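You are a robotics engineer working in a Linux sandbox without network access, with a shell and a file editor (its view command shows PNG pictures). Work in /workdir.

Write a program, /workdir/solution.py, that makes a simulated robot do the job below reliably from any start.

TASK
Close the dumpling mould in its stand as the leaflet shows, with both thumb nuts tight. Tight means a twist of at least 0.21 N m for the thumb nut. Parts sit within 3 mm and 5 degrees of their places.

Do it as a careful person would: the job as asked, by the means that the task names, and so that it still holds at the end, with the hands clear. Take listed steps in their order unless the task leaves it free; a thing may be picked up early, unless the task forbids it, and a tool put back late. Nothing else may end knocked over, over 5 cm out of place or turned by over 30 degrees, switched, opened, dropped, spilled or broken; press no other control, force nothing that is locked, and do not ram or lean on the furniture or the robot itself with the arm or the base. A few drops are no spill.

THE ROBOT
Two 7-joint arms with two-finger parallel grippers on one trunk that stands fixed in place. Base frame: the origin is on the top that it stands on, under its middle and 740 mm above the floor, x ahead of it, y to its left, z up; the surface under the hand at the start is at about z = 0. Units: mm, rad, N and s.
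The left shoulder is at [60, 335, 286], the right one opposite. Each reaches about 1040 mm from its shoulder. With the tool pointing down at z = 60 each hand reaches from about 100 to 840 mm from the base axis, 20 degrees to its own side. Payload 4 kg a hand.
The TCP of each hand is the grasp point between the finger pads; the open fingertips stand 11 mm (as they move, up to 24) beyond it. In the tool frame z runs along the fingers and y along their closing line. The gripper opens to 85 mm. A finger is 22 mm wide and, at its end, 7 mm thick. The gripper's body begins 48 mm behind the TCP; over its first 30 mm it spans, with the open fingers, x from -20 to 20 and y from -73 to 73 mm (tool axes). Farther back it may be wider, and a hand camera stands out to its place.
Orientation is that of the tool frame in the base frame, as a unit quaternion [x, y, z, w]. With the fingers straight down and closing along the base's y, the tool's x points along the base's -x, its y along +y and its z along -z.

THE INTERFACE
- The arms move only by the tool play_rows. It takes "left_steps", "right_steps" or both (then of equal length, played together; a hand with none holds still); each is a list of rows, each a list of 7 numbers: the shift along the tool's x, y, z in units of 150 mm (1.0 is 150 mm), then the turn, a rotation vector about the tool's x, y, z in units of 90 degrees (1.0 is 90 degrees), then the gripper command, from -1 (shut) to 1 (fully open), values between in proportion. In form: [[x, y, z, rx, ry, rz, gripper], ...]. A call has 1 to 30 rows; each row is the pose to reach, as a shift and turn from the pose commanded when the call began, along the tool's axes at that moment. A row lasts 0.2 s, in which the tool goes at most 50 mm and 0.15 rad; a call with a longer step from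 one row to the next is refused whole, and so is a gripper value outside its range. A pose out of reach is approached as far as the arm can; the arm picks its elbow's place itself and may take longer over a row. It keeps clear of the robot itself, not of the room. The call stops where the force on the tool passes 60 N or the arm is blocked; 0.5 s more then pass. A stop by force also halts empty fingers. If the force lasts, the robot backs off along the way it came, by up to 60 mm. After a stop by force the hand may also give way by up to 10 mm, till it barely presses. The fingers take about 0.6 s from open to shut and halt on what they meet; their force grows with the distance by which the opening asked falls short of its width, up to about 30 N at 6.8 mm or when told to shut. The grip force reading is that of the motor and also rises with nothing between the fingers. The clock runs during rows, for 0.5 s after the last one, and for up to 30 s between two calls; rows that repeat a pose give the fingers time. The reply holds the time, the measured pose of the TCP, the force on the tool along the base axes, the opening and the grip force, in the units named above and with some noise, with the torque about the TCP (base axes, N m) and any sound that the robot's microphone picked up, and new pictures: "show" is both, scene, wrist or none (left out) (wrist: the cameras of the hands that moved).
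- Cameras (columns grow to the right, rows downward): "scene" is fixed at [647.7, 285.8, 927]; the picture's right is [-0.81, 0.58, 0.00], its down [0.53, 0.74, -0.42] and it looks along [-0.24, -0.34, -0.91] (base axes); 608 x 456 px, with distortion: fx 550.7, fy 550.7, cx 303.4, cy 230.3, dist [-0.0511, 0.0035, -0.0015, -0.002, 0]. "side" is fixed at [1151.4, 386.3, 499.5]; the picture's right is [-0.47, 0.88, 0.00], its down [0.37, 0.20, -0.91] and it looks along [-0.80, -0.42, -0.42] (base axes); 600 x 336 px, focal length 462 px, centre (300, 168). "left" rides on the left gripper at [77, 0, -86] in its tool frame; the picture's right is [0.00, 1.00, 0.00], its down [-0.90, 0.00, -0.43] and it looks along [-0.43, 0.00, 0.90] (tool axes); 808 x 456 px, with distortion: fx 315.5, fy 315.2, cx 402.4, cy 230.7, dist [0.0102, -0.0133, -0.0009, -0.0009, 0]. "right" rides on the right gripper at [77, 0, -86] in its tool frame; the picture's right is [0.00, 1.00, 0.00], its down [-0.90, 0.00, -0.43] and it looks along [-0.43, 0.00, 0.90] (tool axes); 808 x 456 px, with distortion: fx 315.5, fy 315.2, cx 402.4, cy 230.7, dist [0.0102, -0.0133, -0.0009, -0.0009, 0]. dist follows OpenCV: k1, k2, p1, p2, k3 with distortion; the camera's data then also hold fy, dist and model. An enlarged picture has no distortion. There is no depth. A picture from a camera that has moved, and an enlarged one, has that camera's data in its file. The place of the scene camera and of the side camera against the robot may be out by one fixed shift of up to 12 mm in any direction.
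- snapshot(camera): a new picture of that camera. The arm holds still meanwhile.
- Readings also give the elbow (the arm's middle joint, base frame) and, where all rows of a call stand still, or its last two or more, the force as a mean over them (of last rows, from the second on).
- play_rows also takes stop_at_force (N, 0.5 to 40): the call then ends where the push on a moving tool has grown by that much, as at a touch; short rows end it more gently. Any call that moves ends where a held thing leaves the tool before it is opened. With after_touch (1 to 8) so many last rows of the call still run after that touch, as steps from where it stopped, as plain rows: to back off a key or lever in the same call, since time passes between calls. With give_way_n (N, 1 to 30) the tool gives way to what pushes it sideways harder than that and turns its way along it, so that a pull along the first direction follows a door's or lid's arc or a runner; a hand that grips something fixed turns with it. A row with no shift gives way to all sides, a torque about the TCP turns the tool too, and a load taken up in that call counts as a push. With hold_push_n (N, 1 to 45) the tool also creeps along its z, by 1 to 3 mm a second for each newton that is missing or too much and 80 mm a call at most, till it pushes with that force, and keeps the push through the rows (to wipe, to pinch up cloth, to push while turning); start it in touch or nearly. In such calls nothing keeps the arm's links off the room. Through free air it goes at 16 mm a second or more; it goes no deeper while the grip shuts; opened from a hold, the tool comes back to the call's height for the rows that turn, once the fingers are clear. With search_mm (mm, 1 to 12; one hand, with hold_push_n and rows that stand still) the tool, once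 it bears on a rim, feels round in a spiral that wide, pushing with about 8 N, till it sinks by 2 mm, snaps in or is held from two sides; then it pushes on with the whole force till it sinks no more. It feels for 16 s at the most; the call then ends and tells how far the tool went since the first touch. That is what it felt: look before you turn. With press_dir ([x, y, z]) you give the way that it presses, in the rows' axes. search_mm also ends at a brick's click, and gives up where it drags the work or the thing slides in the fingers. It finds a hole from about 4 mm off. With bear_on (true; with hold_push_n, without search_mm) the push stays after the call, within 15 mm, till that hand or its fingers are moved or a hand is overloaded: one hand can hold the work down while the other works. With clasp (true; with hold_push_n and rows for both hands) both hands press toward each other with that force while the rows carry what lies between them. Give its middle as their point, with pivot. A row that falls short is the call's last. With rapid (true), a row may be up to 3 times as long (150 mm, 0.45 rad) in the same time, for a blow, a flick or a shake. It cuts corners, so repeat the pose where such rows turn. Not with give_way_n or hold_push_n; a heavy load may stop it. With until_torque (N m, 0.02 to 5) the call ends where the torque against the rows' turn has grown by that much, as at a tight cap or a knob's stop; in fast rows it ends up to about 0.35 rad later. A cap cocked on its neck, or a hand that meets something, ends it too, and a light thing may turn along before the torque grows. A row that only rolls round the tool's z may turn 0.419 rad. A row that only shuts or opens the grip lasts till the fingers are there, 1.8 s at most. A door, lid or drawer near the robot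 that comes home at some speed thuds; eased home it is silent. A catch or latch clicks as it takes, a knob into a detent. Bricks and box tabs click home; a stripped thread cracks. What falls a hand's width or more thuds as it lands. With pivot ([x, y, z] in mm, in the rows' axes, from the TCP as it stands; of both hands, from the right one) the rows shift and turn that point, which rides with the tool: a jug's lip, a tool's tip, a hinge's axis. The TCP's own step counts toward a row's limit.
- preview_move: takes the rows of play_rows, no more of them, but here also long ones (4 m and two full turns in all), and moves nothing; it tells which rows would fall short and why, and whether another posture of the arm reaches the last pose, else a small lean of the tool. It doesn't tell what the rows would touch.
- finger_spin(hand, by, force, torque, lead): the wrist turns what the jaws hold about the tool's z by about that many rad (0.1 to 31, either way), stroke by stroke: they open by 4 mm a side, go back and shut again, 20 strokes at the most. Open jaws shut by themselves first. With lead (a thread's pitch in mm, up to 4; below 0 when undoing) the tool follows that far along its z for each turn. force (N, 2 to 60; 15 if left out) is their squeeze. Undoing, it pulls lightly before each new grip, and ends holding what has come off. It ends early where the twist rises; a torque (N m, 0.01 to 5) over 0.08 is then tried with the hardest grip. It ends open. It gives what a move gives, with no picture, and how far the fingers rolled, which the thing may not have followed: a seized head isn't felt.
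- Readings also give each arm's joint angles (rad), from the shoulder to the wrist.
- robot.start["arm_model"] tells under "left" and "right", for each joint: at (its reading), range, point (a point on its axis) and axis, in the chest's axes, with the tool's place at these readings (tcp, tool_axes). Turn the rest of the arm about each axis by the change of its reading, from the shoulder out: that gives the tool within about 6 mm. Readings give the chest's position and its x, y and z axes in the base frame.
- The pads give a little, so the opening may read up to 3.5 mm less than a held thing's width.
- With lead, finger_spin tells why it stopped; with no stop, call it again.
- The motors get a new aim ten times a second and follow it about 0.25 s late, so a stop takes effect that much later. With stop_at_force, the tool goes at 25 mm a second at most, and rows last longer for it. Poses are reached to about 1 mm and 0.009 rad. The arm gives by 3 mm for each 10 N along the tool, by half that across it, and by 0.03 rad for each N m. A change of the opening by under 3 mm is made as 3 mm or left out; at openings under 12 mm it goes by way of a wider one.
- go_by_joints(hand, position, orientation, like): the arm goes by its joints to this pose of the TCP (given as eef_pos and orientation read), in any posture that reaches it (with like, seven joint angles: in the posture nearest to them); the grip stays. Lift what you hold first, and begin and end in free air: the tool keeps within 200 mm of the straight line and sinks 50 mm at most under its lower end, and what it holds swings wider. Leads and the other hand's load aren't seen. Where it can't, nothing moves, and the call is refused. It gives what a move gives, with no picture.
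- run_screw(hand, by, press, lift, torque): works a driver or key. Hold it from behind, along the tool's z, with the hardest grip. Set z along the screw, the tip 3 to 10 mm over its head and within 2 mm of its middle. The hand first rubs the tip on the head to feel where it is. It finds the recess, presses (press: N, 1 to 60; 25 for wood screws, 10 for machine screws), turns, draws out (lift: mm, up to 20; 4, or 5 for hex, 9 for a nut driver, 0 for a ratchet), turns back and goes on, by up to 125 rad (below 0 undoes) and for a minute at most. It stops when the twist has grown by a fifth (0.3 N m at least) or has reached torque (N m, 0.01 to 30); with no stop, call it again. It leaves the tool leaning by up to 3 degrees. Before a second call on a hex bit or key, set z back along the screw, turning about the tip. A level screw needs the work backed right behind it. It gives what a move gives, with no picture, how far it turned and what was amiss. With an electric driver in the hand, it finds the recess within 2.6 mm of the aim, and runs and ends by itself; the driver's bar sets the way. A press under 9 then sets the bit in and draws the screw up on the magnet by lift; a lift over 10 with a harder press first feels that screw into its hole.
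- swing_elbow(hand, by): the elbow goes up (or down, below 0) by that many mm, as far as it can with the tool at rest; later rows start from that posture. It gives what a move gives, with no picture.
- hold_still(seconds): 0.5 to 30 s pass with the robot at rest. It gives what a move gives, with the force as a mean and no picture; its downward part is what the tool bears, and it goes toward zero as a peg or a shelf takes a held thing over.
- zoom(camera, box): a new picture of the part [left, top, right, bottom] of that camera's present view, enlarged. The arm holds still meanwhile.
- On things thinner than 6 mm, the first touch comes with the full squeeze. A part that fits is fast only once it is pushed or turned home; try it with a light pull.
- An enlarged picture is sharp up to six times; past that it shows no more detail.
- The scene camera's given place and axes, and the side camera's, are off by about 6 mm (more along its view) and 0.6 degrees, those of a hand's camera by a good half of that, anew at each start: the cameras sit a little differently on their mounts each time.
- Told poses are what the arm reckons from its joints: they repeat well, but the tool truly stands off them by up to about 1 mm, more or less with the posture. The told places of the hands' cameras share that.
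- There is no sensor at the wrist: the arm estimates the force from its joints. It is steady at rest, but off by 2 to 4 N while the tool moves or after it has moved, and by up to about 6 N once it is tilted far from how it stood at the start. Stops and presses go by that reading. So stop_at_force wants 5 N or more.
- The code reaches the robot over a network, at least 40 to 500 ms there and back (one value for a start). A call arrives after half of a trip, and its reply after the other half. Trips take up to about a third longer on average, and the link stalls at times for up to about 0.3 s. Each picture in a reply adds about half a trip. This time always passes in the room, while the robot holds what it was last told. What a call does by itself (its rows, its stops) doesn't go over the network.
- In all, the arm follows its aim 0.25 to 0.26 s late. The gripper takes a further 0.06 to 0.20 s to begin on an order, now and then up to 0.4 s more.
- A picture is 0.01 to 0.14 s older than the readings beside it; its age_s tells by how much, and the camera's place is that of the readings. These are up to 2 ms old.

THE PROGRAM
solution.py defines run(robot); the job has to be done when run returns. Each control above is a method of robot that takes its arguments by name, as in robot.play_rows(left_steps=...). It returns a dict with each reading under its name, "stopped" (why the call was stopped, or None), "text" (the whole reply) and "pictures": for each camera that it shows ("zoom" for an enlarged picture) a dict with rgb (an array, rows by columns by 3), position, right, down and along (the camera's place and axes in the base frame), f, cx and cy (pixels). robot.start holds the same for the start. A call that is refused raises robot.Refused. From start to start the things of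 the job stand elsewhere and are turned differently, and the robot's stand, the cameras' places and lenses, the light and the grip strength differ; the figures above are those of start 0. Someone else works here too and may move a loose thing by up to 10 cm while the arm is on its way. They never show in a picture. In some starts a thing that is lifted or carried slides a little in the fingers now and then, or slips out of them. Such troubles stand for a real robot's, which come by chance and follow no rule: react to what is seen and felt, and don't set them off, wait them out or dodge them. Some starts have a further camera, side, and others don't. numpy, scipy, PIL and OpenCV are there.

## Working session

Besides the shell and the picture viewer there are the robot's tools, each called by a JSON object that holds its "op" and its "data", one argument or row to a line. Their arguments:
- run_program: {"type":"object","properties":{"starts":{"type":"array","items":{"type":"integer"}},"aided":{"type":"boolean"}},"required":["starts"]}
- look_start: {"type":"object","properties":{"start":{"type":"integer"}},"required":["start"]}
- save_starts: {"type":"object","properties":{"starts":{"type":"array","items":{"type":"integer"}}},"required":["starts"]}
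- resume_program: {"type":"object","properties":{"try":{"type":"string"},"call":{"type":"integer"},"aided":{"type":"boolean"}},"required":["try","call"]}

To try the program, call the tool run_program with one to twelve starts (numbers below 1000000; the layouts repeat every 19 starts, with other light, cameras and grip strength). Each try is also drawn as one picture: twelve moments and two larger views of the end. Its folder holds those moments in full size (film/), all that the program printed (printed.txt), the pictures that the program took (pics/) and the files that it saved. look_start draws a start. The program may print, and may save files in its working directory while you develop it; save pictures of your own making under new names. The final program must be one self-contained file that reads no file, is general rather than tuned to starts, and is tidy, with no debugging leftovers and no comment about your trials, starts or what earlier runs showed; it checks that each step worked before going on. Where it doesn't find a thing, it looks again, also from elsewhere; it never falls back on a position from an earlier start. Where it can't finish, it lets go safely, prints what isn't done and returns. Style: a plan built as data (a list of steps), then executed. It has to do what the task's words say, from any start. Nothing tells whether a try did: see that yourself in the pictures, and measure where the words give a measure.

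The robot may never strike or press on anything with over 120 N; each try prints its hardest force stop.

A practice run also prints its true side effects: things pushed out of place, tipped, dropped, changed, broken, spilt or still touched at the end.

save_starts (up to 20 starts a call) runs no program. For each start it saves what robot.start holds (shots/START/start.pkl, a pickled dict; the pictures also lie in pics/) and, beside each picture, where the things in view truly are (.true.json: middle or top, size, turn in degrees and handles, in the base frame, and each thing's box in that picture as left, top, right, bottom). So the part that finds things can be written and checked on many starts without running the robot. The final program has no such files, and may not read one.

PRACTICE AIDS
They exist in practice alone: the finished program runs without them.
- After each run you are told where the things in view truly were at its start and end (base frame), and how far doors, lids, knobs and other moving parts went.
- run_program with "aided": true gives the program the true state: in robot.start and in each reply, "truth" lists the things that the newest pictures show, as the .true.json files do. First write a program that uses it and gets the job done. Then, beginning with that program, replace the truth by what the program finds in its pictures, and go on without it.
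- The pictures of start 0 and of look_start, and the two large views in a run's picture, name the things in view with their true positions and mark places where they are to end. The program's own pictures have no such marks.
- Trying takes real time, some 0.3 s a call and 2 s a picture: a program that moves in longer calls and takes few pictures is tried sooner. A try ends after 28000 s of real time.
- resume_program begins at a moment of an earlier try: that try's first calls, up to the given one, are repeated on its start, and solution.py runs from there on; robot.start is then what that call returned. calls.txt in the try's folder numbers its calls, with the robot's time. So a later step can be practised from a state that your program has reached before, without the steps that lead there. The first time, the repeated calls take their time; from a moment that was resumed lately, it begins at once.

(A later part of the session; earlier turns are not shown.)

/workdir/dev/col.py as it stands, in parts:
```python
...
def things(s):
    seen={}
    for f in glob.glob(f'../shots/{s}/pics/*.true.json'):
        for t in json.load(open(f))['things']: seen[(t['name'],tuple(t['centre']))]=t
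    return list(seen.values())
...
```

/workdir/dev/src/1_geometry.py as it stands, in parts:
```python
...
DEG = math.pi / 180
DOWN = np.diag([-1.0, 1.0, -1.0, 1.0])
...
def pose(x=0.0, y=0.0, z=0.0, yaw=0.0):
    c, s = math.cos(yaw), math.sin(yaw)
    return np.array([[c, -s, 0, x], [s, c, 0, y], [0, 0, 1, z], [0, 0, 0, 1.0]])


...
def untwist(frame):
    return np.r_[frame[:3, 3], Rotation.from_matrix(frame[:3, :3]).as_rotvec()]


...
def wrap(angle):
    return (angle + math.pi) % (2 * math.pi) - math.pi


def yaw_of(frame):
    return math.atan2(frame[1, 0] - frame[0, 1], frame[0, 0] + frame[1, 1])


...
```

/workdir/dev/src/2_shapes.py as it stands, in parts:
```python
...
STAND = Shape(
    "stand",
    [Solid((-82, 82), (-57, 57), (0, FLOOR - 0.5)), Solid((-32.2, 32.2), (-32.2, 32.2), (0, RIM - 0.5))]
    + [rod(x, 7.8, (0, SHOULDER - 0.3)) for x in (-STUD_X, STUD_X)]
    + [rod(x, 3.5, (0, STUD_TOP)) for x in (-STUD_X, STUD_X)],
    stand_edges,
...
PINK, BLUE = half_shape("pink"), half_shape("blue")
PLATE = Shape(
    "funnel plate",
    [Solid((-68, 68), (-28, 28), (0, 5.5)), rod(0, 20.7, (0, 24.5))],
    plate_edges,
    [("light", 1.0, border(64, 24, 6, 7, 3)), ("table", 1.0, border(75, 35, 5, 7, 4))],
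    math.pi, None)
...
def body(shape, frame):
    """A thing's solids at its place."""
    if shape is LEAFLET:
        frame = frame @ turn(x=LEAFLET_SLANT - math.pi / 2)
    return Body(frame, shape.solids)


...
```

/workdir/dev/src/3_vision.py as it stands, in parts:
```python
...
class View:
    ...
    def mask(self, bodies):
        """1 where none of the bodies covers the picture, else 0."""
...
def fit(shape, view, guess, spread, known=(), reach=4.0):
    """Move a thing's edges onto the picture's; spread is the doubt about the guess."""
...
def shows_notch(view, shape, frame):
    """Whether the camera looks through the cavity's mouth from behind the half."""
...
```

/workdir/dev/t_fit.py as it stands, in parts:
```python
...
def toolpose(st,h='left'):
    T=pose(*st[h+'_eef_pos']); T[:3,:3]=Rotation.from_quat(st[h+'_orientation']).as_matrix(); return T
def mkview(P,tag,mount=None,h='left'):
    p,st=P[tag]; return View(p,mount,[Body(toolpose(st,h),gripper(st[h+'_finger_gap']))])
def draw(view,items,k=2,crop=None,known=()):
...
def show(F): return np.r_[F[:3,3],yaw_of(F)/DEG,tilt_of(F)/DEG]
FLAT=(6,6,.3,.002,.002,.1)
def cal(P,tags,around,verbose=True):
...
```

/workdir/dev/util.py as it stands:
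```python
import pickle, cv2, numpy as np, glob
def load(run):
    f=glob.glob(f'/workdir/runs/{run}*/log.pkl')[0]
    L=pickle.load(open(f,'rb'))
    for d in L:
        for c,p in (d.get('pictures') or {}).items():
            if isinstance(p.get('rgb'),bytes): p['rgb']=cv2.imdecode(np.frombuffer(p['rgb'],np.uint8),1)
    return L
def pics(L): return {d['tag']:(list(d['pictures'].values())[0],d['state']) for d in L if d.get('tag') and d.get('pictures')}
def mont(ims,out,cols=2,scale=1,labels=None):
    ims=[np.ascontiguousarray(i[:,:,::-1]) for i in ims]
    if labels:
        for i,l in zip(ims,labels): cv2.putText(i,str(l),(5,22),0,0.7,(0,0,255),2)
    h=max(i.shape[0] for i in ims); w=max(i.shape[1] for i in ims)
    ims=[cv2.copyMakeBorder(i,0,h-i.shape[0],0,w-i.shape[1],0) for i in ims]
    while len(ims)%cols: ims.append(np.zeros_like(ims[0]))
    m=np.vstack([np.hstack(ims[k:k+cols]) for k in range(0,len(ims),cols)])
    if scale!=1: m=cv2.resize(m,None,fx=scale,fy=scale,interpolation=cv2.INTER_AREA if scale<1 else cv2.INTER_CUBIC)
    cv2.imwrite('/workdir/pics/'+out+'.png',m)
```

View /workdir/pics/a.png

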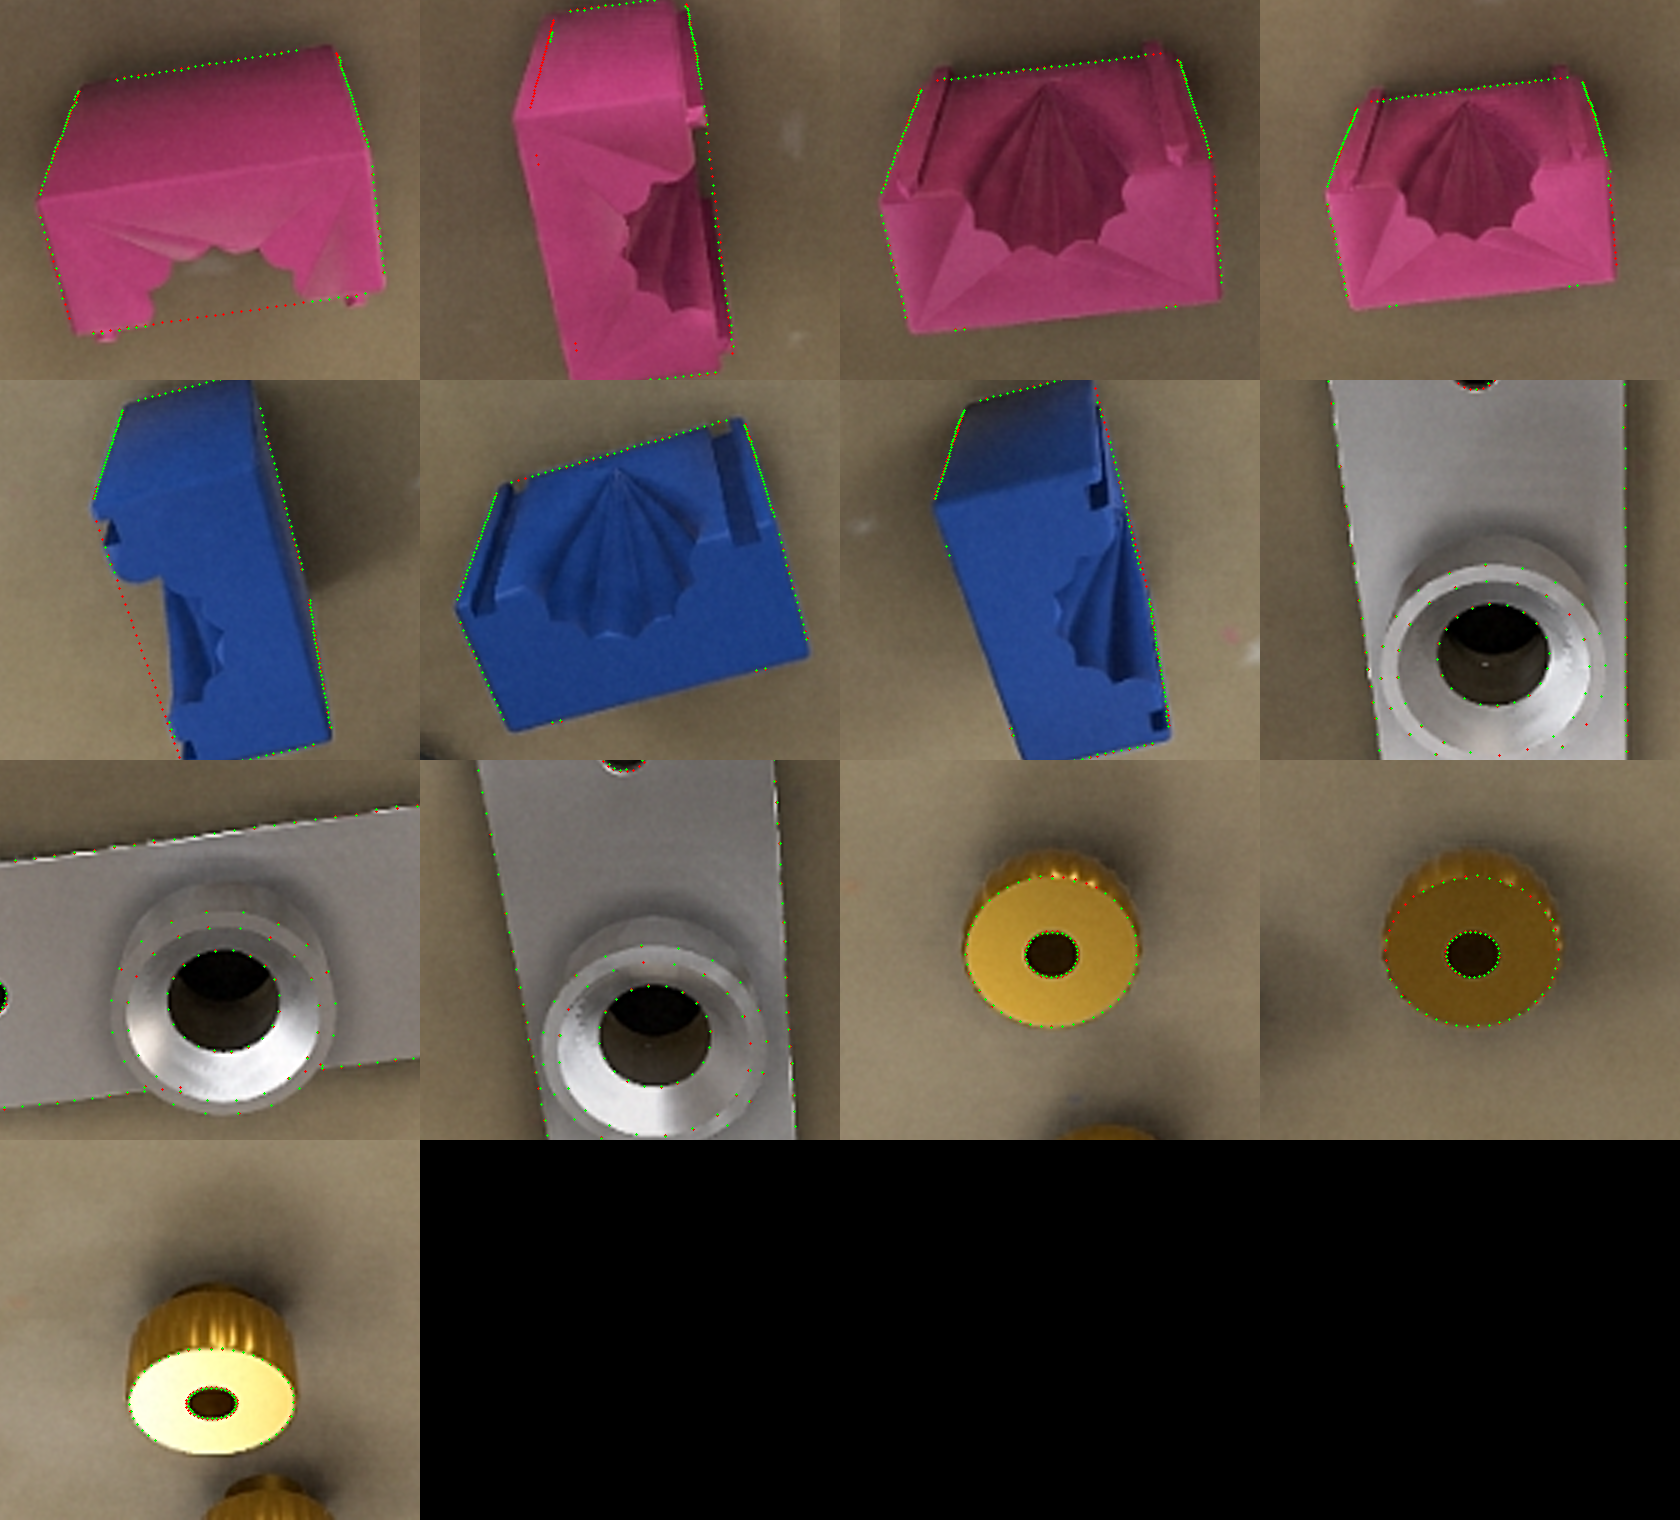

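```bash
cd /workdir/dev; cat > t_fit3.py <<'EOF'
from t_fit import *
P=pics(load('004'))
m,F,S=cal(P,[f'stand{i}' for i in range(4)],(426,44),False)
P=pics(load('005'))
ims=[]
for sh,name,z,fin,yy in((PINK,'pink',40,pose(-13,0,14),0),(BLUE,'blue',40,pose(13,0,14,math.pi),0),(PLATE,'plate',31,pose(0,0,66),math.pi/2)):
    for w in('lift','high','hover','in'):
        t=f'{name}_{w}'; v=mkview(P,t,m); T=toolpose(P[t][1])
        g=T@DOWN@pose(0,0,-z,yy)
        if sh.colour and w=='lift':
            print([shows_notch(v,sh,g@pose(yaw=a)) for a in(0,math.pi)])
        if sh.colour and abs(wrap(yaw_of(T@DOWN)-yaw_of(F@fin)))>2: pass
        known=[body(STAND,F)]+([body(PINK,F@pose(-13,0,14))] if sh is not PINK else [])+([body(BLUE,F@pose(13,0,14))] if sh is PLATE else [])
        sp=(4,.5,4,.005,.15,.01) if sh.colour else (.5,4,4,.15,.005,.15)
        f=fit(sh,v,g,sp,known,reach=4)
        d=untwist(inv(g)@f.frame)
        out=[(sh,f)]
        s=''
        if w!='lift':
            fs=fit(STAND,v,F@pose(1,1),FLAT,known[1:]+[body(sh,f.frame)]); out.append((STAND,fs)); s=('stand',show(inv(F)@fs.frame),round(fs.quality,2),fs.count,'rel',untwist(inv(fs.frame)@f.frame)[:3])
        print(t,d[:3],d[3:]/DEG,'q %.2f n %d'%(f.quality,f.count),*s)
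        if w in('high','hover'):
            v.rgb=v.rgb*(0.6+0.4*v.mask(v.blockers))[...,None]+60*(1-v.mask(v.blockers))[...,None]*np.array([0,0,1])
            ims.append(draw(v,out,1,None))
mont(ims,'a',2)
EOF
python3 t_fit3.py
```

```text
mount [ 1.28 -1.45  4.72] [-0.12  0.27  0.15] stand [426.14  43.95   0.05 101.68   0.  ] 0.2724331142168279
[False, False]
pink_lift [ 0.18  0.01 -0.51] [ 0.13  0.34 -0.05] q 0.82 n 107
pink_high [-0.4   0.4  -0.73] [-0.01  0.71 -0.12] q 0.84 n 107 stand [-0.11  0.16  0.02 -0.02  0.02] 0.86 246 rel [-12.82  -1.14 120.8 ]
pink_hover [-0.18  0.67 -0.96] [-0.11 -0.15 -0.15] q 0.81 n 93 stand [-0.2  -0.07  0.17 -0.04  0.04] 0.91 225 rel [-13.08  -0.87  28.83]
pink_in [-0.77  0.85 -0.6 ] [-0.14  0.34  0.07] q 0.75 n 55 stand [ 0.14 -0.21  0.17 -0.01  0.04] 0.89 170 rel [-12.93  -0.28  13.07]
[False, False]
blue_lift [-0.13 -0.64 -1.43] [ 0.04 -0.09 -0.  ] q 0.96 n 125
blue_high [ 0.22 -1.03 -1.95] [ 0.1   0.14 -0.01] q 0.93 n 107 stand [ 0.45 -0.05 -0.15  0.13  0.02] 0.85 230 rel [ 12.75  -0.41 117.95]
blue_hover [ 0.24 -1.01 -1.04] [ 0.13  0.14 -0.08] q 0.97 n 112 stand [ 0.23 -0.28  0.03 -0.02  0.01] 0.81 171 rel [12.46 -0.96 69.59]
blue_in [-0.12 -1.09 -1.41] [ 0.14  0.19 -0.05] q 0.96 n 110 stand [-0.09 -0.34 -0.   -0.03  0.02] 0.9 186 rel [12.14 -1.05 65.75]
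plate_lift [-0.87  0.07 -0.68] [ 0.25 -0.18  0.12] q 0.98 n 165
plate_high [ 0.12  0.93 -0.27] [ 0.18 -0.22  0.01] q 0.90 n 153 stand [-0.04 -0.26  0.03 -0.22  0.01] 0.83 160 rel [  0.02  -2.41 126.45]
plate_hover [-0.02  0.9  -0.37] [ 0.12 -0.11  0.06] q 0.95 n 160 stand [ 0.04 -0.22 -0.03  0.02  0.01] 0.93 150 rel [ 0.38 -1.02 85.41]
plate_in [ 0.02  0.59 -0.47] [0.32 0.03 0.12] q 0.96 n 150 stand [-0.04 -0.03 -0.08 -0.03  0.01] 0.88 143 rel [-0.64 -0.58 73.56]
```

View /workdir/pics/a.png

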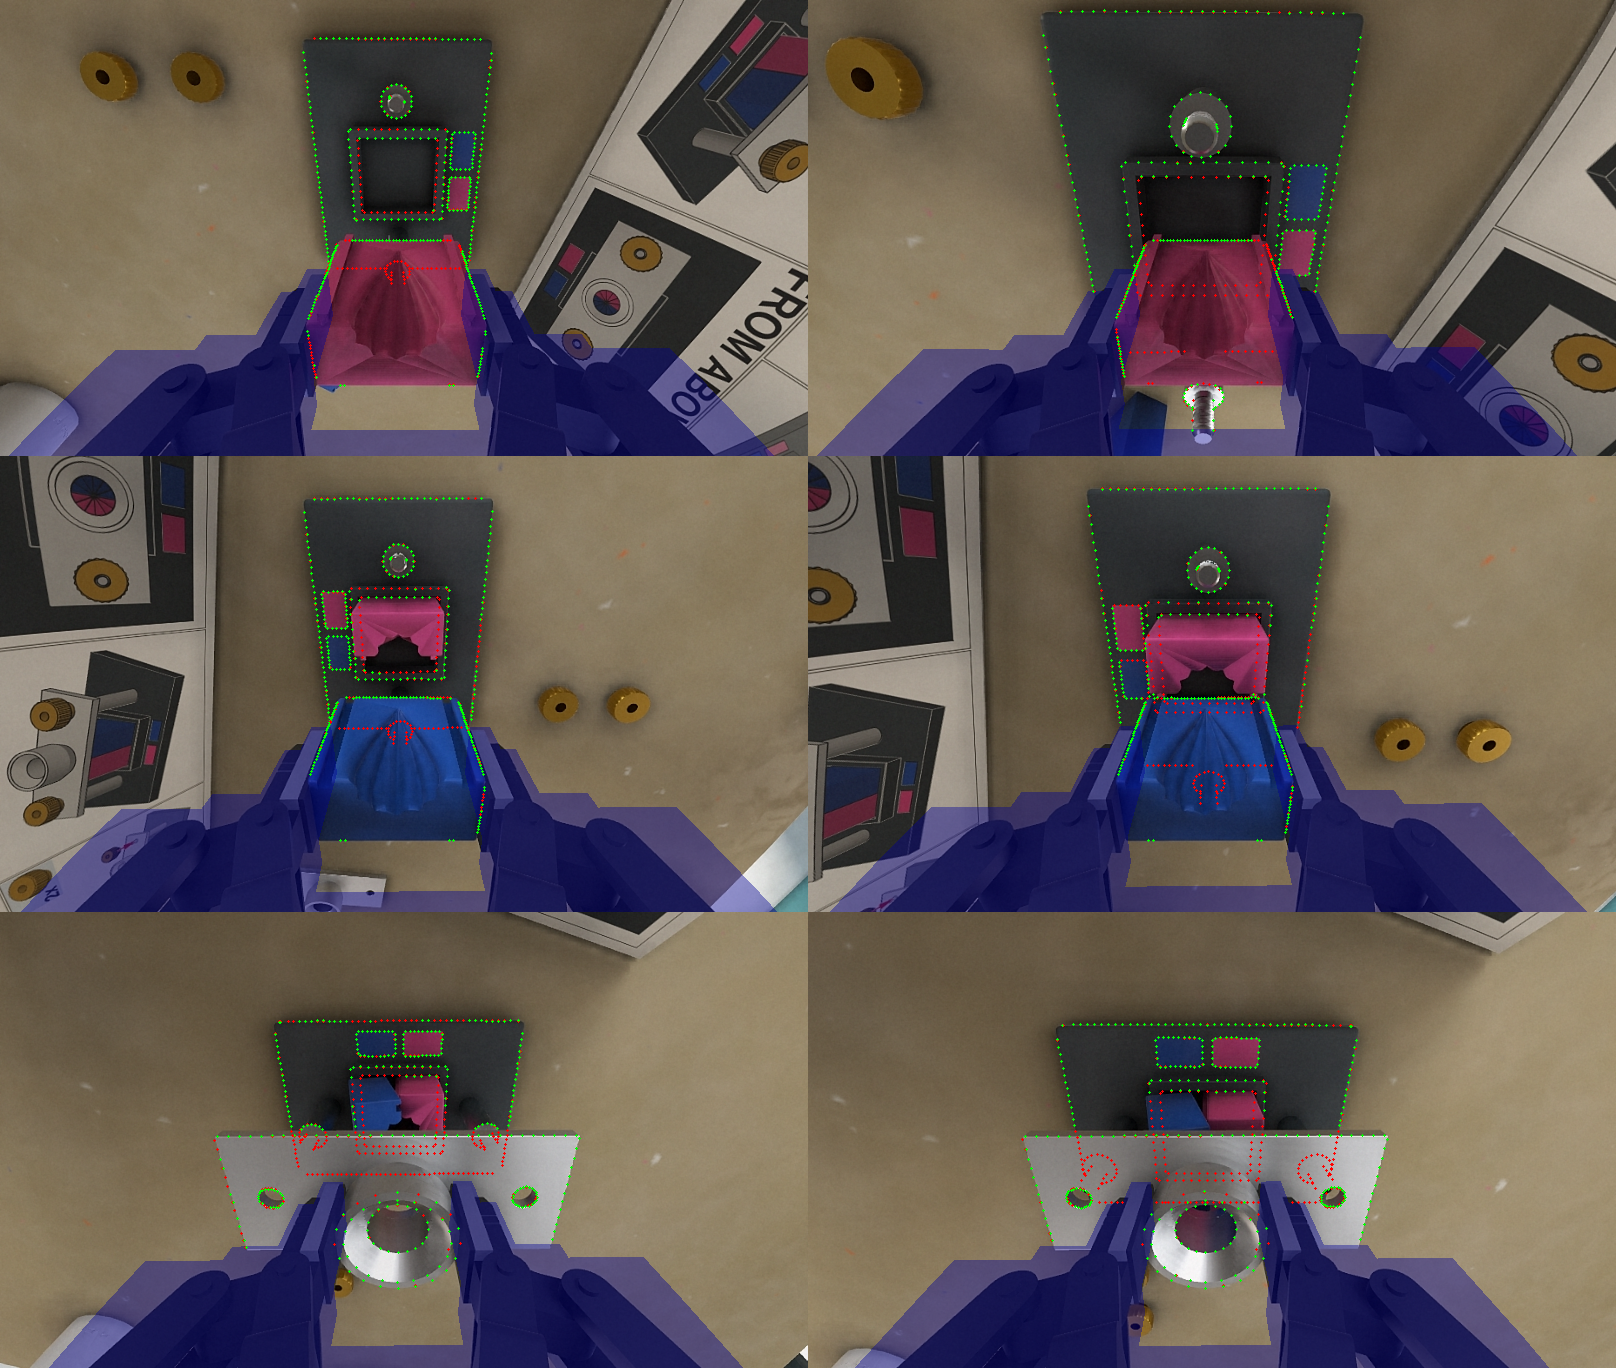

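```bash
cd /workdir/dev; cat > t_misc.py <<'EOF'
from t_fit import *
from col import things
import pickle
for s in range(19):
    T=things(s)
    print(s,' '.join(f"{t['name'][:5]}({t['centre'][0]:.0f},{t['centre'][1]:.0f},{t['yaw']:.0f})" for t in sorted(T,key=lambda t:t['name'])))
d=pickle.load(open('../shots/0/start.pkl','rb'))
for k,v in d['arm_model']['left'].items(): print(k,v)
L=load('007')
for e in L:
    if e['call']=='finger_spin': print(e['text'][:200],'...',e['text'][-700:]); print([k for k in e if not k.startswith(('left','right','chest'))]); print()
last=None
for e in L:
    st=e['state']; p=np.array(st['left_eef_pos'])
    if last is None or norm(p-last)>40: print(p,round(yaw_of(toolpose(st)@DOWN),2),st['left_joint angles'],st['left_elbow']); last=p
EOF
python3 t_misc.py
```

```text
0 blue (402,8,-103) funne(613,-150,179) leafl(444,-324,-176) mould(545,20,73) pink (711,18,73) thumb(355,-93,-91) thumb(318,-29,61)
1 blue (384,194,-72) funne(345,446,82) leafl(627,182,-92) mould(278,51,-109) pink (247,301,-153) thumb(265,-204,109) thumb(456,65,79)
2 blue (460,-106,53) funne(444,397,-167) leafl(678,132,-92) mould(272,78,156) pink (374,215,-143) thumb(468,106,-77) thumb(533,36,-175)
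3 blue (224,-7,23) funne(672,-104,26) leafl(435,-339,-179) mould(460,40,-147) pink (630,107,120) thumb(279,-67,-90) thumb(305,-186,-116)
4 blue (444,-143,-153) funne(844,-68,-123) leafl(593,-321,-177) mould(515,155,139) pink (683,20,117) thumb(519,-168,-90) thumb(522,-120,0)
5 blue (315,63,-158) funne(758,-100,-40) leafl(421,-280,177) mould(519,105,27) pink (723,104,73) thumb(529,-51,-129) thumb(256,-30,134)
6 blue (560,38,118) funne(173,107,121) leafl(414,334,-1) mould(365,-50,129) pink (160,-61,-90) thumb(586,-71,63) thumb(681,36,-4)
7 blue (388,-97,-132) funne(501,304,-95) leafl(673,112,-83) mould(357,66,76) pink (273,244,179) thumb(500,-63,-89) thumb(517,-138,173)
8 blue (239,-40,96) funne(521,-132,162) leafl(475,-314,178) mould(491,95,-89) pink (646,-63,94) thumb(180,22,-90) thumb(221,-167,26)
9 blue (489,-151,31) funne(496,289,84) leafl(667,-11,-90) mould(271,81,164) pink (302,207,-164) thumb(428,185,-170) thumb(443,-38,107)
10 blue (431,-102,-47) funne(787,100,-84) leafl(511,-261,178) mould(428,92,-29) pink (592,106,81) thumb(457,-32,179) thumb(232,41,138)
11 blue (511,-88,76) funne(681,-78,150) leafl(432,-275,-174) mould(390,139,166) pink (575,70,105) thumb(282,-94,-68) thumb(372,-115,-54)
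12 blue (480,-69,-103) funne(348,405,-17) leafl(680,150,-87) mould(325,59,110) pink (337,204,-144) thumb(486,52,103) thumb(433,-234,80)
13 blue (306,-130,137) funne(415,301,-153) leafl(633,216,-91) mould(226,140,-14) pink (270,324,174) thumb(295,2,123) thumb(366,-14,172)
14 blue (397,-141,-27) funne(433,227,111) leafl(631,-8,-94) mould(210,36,-67) pink (163,202,-167) thumb(343,140,57) thumb(463,-13,131)
15 blue (347,158,178) funne(446,-80,16) leafl(458,-274,-179) mould(658,-89,179) pink (570,38,103) thumb(493,216,9) thumb(209,61,-35)
16 blue (406,-126,-26) funne(449,370,4) leafl(663,114,-94) mould(426,44,102) pink (406,225,-173) thumb(227,68,-22) thumb(285,79,94)
17 blue (430,-96,160) funne(430,338,107) leafl(662,221,-93) mould(303,141,-7) pink (254,318,-131) thumb(507,-1,72) thumb(298,22,-133)
18 blue (190,176,-2) funne(475,286,-80) leafl(693,158,-91) mould(249,-24,149) pink (392,194,175) thumb(422,-138,154) thumb(490,63,169)
at [-0.03997, 0.40439, -0.69255, 1.6612, 0.27524, 1.17565, 2.42217]
range [[-3.05433, 3.05433], [-2.19911, 2.19911], [-3.05433, 3.05433], [0.03491, 2.53073], [-3.05433, 3.05433], [-2.04204, 2.04204], [-3.05433, 3.05433]]
point [[60.0, 330.0, -128.3], [59.8, 335.4, 0.0], [142.2, 345.0, 193.4], [221.4, 343.3, 388.5], [362.5, 211.4, 309.9], [435.9, 146.8, 269.1], [435.8, 146.5, 101.7]]
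axis [[0.0, 0.0, -1.0], [-0.0399, 0.9992, 0.0], [0.3932, 0.0157, 0.9193], [0.5559, 0.7924, -0.2513], [0.6939, -0.6087, -0.3846], [0.6593, 0.7519, -0.0004], [0.0, -0.0005, -1.0]]
slides [False, False, False, False, False, False, False]
tcp [435.8, 146.5, -40.4]
tool_axes [[-1.0, 0.0004, 0.0], [0.0004, 1.0, -0.0005], [0.0, -0.0005, -1.0]]
t: 315.9
left_eef_pos: [436.6, -9.0, 103.9]
left_orientation: [0.565, 0.825, 0.001, 0.005]
left_force: [-0.1, 0.9, -0.4]
left_mean force: [-0.11, 0.93, -0.42]
left_ft_torque: [-0.05, -0.12, -0.11]
lef ... 4]
left_mean force: [-0.11, 0.93, -0.42]
left_ft_torque: [-0.05, -0.12, -0.11]
left_finger_gap: 44.8
left_finger_force: 0.1
left_joint angles: [0.187, 0.93, -1.018, 1.569, 0.86, 1.131, 2.936]
left_elbow: [390.0, 276.1, 541.0]
right_eef_pos: [300.0, -449.7, 379.1]
right_orientation: [0.248, 0.969, 0.001, 0.002]
right_force: [0.2, 0.8, 0.1]
right_mean force: [0.21, 0.91, 0.11]
right_ft_torque: [-0.07, -0.02, -0.05]
right_finger_gap: 85.1
right_finger_force: 0.1
right_joint angles: [-0.14, -0.124, 0.281, 1.738, 0.033, 1.518, 3.058]
right_elbow: [9.3, -329.0, 704.0]
chest position: [0.0, 0.0, 285.9]
chest axes: [[1.0, 0.0, 0.0], [0.0, 1.0, 0.0], [0.0, 0.0, 1.0]]
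fingers rolled: 15.533
strokes: 6
['stopped', 'text', 't', 'fingers rolled', 'strokes', 'truth', 'pictures', 'tag', 'call', 'state']

t: 389.2
left_eef_pos: [436.7, -9.4, 101.7]
left_orientation: [0.566, 0.825, -0.001, 0.004]
left_force: [0.3, 0.1, 0.6]
left_mean force: [0.29, 0.08, 0.59]
left_ft_torque: [-0.04, -0.04, -0.2]
left_fi ... .6]
left_mean force: [0.29, 0.08, 0.59]
left_ft_torque: [-0.04, -0.04, -0.2]
left_finger_gap: 44.8
left_finger_force: 0.0
left_joint angles: [0.185, 0.937, -1.019, 1.567, 0.864, 1.131, 2.937]
left_elbow: [392.1, 277.1, 539.0]
right_eef_pos: [300.0, -449.7, 379.2]
right_orientation: [0.248, 0.969, 0.001, 0.002]
right_force: [0.2, 0.8, 0.0]
right_mean force: [0.28, 0.75, 0.03]
right_ft_torque: [-0.09, -0.02, -0.07]
right_finger_gap: 85.1
right_finger_force: 0.1
right_joint angles: [-0.14, -0.124, 0.281, 1.738, 0.033, 1.518, 3.058]
right_elbow: [9.3, -329.0, 704.0]
chest position: [0.0, 0.0, 285.9]
chest axes: [[1.0, 0.0, 0.0], [0.0, 1.0, 0.0], [0.0, 0.0, 1.0]]
fingers rolled: 15.708
strokes: 6
['stopped', 'text', 't', 'fingers rolled', 'strokes', 'truth', 'pictures', 'tag', 'call', 'state']

t: 437.9
left_eef_pos: [436.6, -9.1, 101.2]
left_orientation: [0.74, -0.672, 0.006, -0.003]
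left_force: [1.9, -0.4, 1.1]
left_mean force: [1.96, -0.44, 1.05]
left_ft_torque: [0.03, 0.08, -0.12]
left_f ... .03, 0.08, -0.12]
left_finger_gap: 44.8
left_finger_force: 0.0
left_joint angles: [0.539, 0.705, -0.316, 1.59, 0.274, 0.878, 0.517]
left_elbow: [296.0, 195.0, 606.9]
right_eef_pos: [300.0, -449.7, 379.1]
right_orientation: [0.248, 0.969, 0.001, 0.002]
right_force: [0.2, 0.7, 0.2]
right_mean force: [0.26, 0.68, 0.02]
right_ft_torque: [-0.07, -0.02, -0.07]
right_finger_gap: 85.1
right_finger_force: 0.0
right_joint angles: [-0.14, -0.124, 0.281, 1.738, 0.033, 1.518, 3.058]
right_elbow: [9.3, -329.0, 704.0]
chest position: [0.0, 0.0, 285.9]
chest axes: [[1.0, 0.0, 0.0], [0.0, 1.0, 0.0], [0.0, 0.0, 1.0]]
fingers rolled: 6.283
strokes: 5
stopped: the twist at the wrist rose to the torque asked for
['stopped', 'text', 't', 'fingers rolled', 'strokes', 'truth', 'pictures', 'tag', 'call', 'state']

t: 525.3
left_eef_pos: [416.1, 93.6, 105.8]
left_orientation: [0.561, 0.828, -0.003, -0.002]
left_force: [1.0, 0.2, 1.8]
left_mean force: [0.91, 0.27, 1.77]
left_ft_torque: [-0.17, 0.02, -0.05]
left_f ... 
left_mean force: [0.91, 0.27, 1.77]
left_ft_torque: [-0.17, 0.02, -0.05]
left_finger_gap: 44.8
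left_finger_force: 0.0
left_joint angles: [-0.093, 0.864, -1.124, 1.833, 0.894, 1.063, 2.943]
left_elbow: [374.1, 368.0, 564.0]
right_eef_pos: [300.0, -449.7, 379.1]
right_orientation: [0.248, 0.969, 0.001, 0.002]
right_force: [0.3, 0.6, 0.1]
right_mean force: [0.34, 0.77, -0.01]
right_ft_torque: [-0.06, -0.01, -0.07]
right_finger_gap: 85.1
right_finger_force: 0.0
right_joint angles: [-0.138, -0.124, 0.281, 1.738, 0.033, 1.518, 3.058]
right_elbow: [9.3, -329.0, 704.0]
chest position: [0.0, 0.0, 285.9]
chest axes: [[1.0, 0.0, 0.0], [0.0, 1.0, 0.0], [0.0, 0.0, 1.0]]
fingers rolled: 15.533
strokes: 6
['stopped', 'text', 't', 'fingers rolled', 'strokes', 'truth', 'pictures', 'tag', 'call', 'state']

t: 585.6
left_eef_pos: [415.9, 93.1, 104.2]
left_orientation: [0.562, 0.827, 0.003, 0.001]
left_force: [-0.5, 0.4, 0.2]
left_mean force: [-0.59, 0.49, 0.13]
left_ft_torque: [-0.1, -0.05, -0.06]
left_f ... 2]
left_mean force: [-0.59, 0.49, 0.13]
left_ft_torque: [-0.1, -0.05, -0.06]
left_finger_gap: 44.8
left_finger_force: 0.1
left_joint angles: [-0.082, 0.86, -1.121, 1.841, 0.908, 1.058, 2.925]
left_elbow: [374.2, 365.1, 564.0]
right_eef_pos: [300.0, -449.7, 379.1]
right_orientation: [0.248, 0.969, 0.001, 0.002]
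right_force: [0.2, 0.6, 0.1]
right_mean force: [0.3, 0.72, 0.07]
right_ft_torque: [-0.08, -0.02, -0.08]
right_finger_gap: 85.1
right_finger_force: 0.2
right_joint angles: [-0.138, -0.124, 0.283, 1.738, 0.033, 1.518, 3.058]
right_elbow: [9.3, -329.0, 704.0]
chest position: [0.0, 0.0, 285.9]
chest axes: [[1.0, 0.0, 0.0], [0.0, 1.0, 0.0], [0.0, 0.0, 1.0]]
fingers rolled: 12.566
strokes: 5
['stopped', 'text', 't', 'fingers rolled', 'strokes', 'truth', 'pictures', 'tag', 'call', 'state']

t: 649.5
left_eef_pos: [415.7, 92.7, 102.5]
left_orientation: [0.73, -0.684, -0.001, -0.006]
left_force: [0.1, 0.2, -2.9]
left_mean force: [0.12, 0.22, -2.89]
left_ft_torque: [-0.03, -0.01, 0.03]
left ... -0.03, -0.01, 0.03]
left_finger_gap: 44.8
left_finger_force: 0.0
left_joint angles: [0.319, 0.585, -0.396, 1.855, 0.33, 0.766, 0.607]
left_elbow: [280.1, 263.0, 637.9]
right_eef_pos: [300.0, -449.7, 379.1]
right_orientation: [0.248, 0.969, 0.001, 0.002]
right_force: [0.3, 0.8, 0.1]
right_mean force: [0.52, 0.72, 0.08]
right_ft_torque: [-0.1, 0.0, -0.07]
right_finger_gap: 85.1
right_finger_force: 0.0
right_joint angles: [-0.138, -0.124, 0.283, 1.738, 0.033, 1.518, 3.058]
right_elbow: [9.3, -329.0, 704.0]
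chest position: [0.0, 0.0, 285.9]
chest axes: [[1.0, 0.0, 0.0], [0.0, 1.0, 0.0], [0.0, 0.0, 1.0]]
fingers rolled: 9.634
strokes: 6
stopped: the twist at the wrist rose to the torque asked for
['stopped', 'text', 't', 'fingers rolled', 'strokes', 'truth', 'pictures', 'tag', 'call', 'state']

[436.2 145.  258.1] -0.0 [0.007, 0.377, -0.623, 1.634, 0.232, 1.206, 2.463] [211.0, 335.0, 678.1]
[436.1 145.4 160. ] -0.0 [0.051, 0.503, -0.574, 1.808, 0.333, 0.929, 2.372] [260.2, 326.0, 655.9]
[407.9 225.2 160.3] 0.12 [-0.147, 0.386, -0.572, 1.986, 0.278, 0.845, 2.44] [211.9, 359.1, 677.0]
[407.2 225.5  99.8] 0.12 [-0.079, 0.503, -0.501, 2.066, 0.389, 0.663, 2.339] [258.7, 352.0, 656.0]
[407.8 225.3  55.1] 0.12 [-0.007, 0.595, -0.408, 2.107, 0.464, 0.525, 2.272] [294.3, 336.9, 634.9]
[407.8 225.4 160.3] 0.12 [-0.152, 0.386, -0.572, 1.986, 0.272, 0.845, 2.456] [211.9, 359.9, 677.0]
[428.2  33.  159.8] 0.01 [0.314, 0.611, -0.572, 1.625, 0.377, 1.018, 2.131] [289.2, 262.1, 633.1]
[427.9  33.6  90. ] -1.37 [0.033, 1.026, -1.211, 1.695, 1.035, 1.201, 2.985] [416.9, 328.0, 509.1]
[428.9  31.5 130.5] -1.37 [0.019, 0.972, -1.26, 1.648, 0.967, 1.269, 3.039] [404.1, 332.9, 527.9]
[ 406.6 -125.2  160.5] 2.69 [0.77, 0.763, -0.284, 1.236, 0.206, 1.169, -0.6] [272.0, 133.2, 591.1]
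[ 406.1 -126.1  100.4] 2.68 [0.782, 0.834, -0.264, 1.304, 0.227, 1.035, -0.62] [284.0, 114.9, 570.0]
[ 407.2 -126.4   55.5] 2.68 [0.789, 0.897, -0.246, 1.335, 0.239, 0.939, -0.628] [295.1, 101.1, 550.0]
[ 406.7 -125.7  160.3] 2.68 [0.777, 0.761, -0.269, 1.237, 0.195, 1.164, -0.593] [270.0, 131.0, 592.2]
[423.3  57.5 159.9] 1.78 [0.276, 0.565, -0.55, 1.693, 0.342, 0.979, 0.415] [275.9, 275.2, 642.9]
[423.2  58.  119.5] 1.77 [0.298, 0.625, -0.517, 1.747, 0.386, 0.871, 0.386] [295.0, 265.0, 629.1]
[423.3  57.8  70. ] 1.77 [0.326, 0.712, -0.476, 1.785, 0.447, 0.757, 0.332] [320.2, 247.8, 606.9]
[426.   44.1 130.3] 1.77 [0.318, 0.632, -0.529, 1.691, 0.379, 0.927, 0.375] [295.0, 258.8, 627.0]
[448.9 370.4 160.8] 1.64 [-0.529, 0.445, -0.581, 1.897, 0.312, 0.89, 1.299] [211.2, 426.0, 667.1]
[449.8 369.4  91.3] 1.64 [-0.452, 0.571, -0.494, 1.981, 0.421, 0.691, 1.199] [259.1, 434.2, 642.1]
[449.7 369.4  46.1] 1.64 [-0.4, 0.658, -0.421, 2.021, 0.492, 0.559, 1.138] [293.1, 435.1, 620.0]
[450.2 370.3 160.6] 1.63 [-0.538, 0.45, -0.588, 1.894, 0.309, 0.89, 1.307] [211.1, 428.1, 665.9]
[426.7  43.4 159.9] 0.21 [0.115, 0.709, -0.909, 1.642, 0.613, 1.107, 1.74] [329.0, 307.0, 608.9]
[426.5  44.4 117.8] 0.2 [0.133, 0.759, -0.862, 1.705, 0.672, 0.995, 1.696] [345.1, 298.9, 594.2]
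[426.2  43.4 160.9] 0.2 [0.106, 0.709, -0.92, 1.646, 0.618, 1.103, 1.738] [329.0, 308.9, 609.1]
[227.5  68.9 158.8] 0.49 [0.244, 0.379, -0.963, 2.136, 0.431, 0.829, 1.175] [208.2, 301.0, 679.1]
[227.1  68.5  87.8] 0.5 [0.431, 0.524, -0.763, 2.234, 0.649, 0.614, 0.962] [249.9, 250.0, 653.2]
[227.8  68.   43. ] 0.5 [0.546, 0.621, -0.607, 2.272, 0.803, 0.475, 0.833] [269.9, 210.1, 630.0]
[227.3  68.5 159.9] 0.5 [0.234, 0.379, -0.97, 2.133, 0.424, 0.833, 1.176] [209.0, 303.1, 679.0]
[436.8  -7.6 160.8] 1.77 [0.436, 0.653, -0.483, 1.508, 0.33, 1.058, 0.37] [292.1, 228.0, 622.0]
[436.5  -6.5 120.1] 1.77 [0.449, 0.705, -0.461, 1.562, 0.36, 0.955, 0.347] [306.0, 217.9, 608.0]
[436.4  -9.3 160.2] 1.67 [0.524, 0.623, -0.344, 1.522, 0.241, 1.025, 0.545] [274.1, 213.1, 629.1]
[285.3  79.  159.9] 0.5 [0.257, 0.372, -0.742, 2.058, 0.337, 0.834, 1.45] [206.2, 298.9, 678.9]
[284.5  78.7  88.1] 0.5 [0.384, 0.518, -0.607, 2.154, 0.51, 0.616, 1.286] [252.9, 259.1, 653.1]
[284.9  78.8  42.6] 0.5 [0.492, 0.613, -0.475, 2.197, 0.637, 0.464, 1.168] [274.2, 222.0, 631.8]
[285.4  79.5 160.2] 0.5 [0.243, 0.375, -0.761, 2.058, 0.349, 0.836, 1.435] [208.0, 301.1, 679.1]
[416.2  94.6 159.3] 1.77 [0.319, 0.475, -0.368, 1.796, 0.211, 0.904, 0.588] [243.0, 275.9, 660.9]
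[415.3  95.5 115.1] 1.77 [0.337, 0.552, -0.344, 1.847, 0.244, 0.789, 0.56] [268.0, 263.0, 644.9]
```

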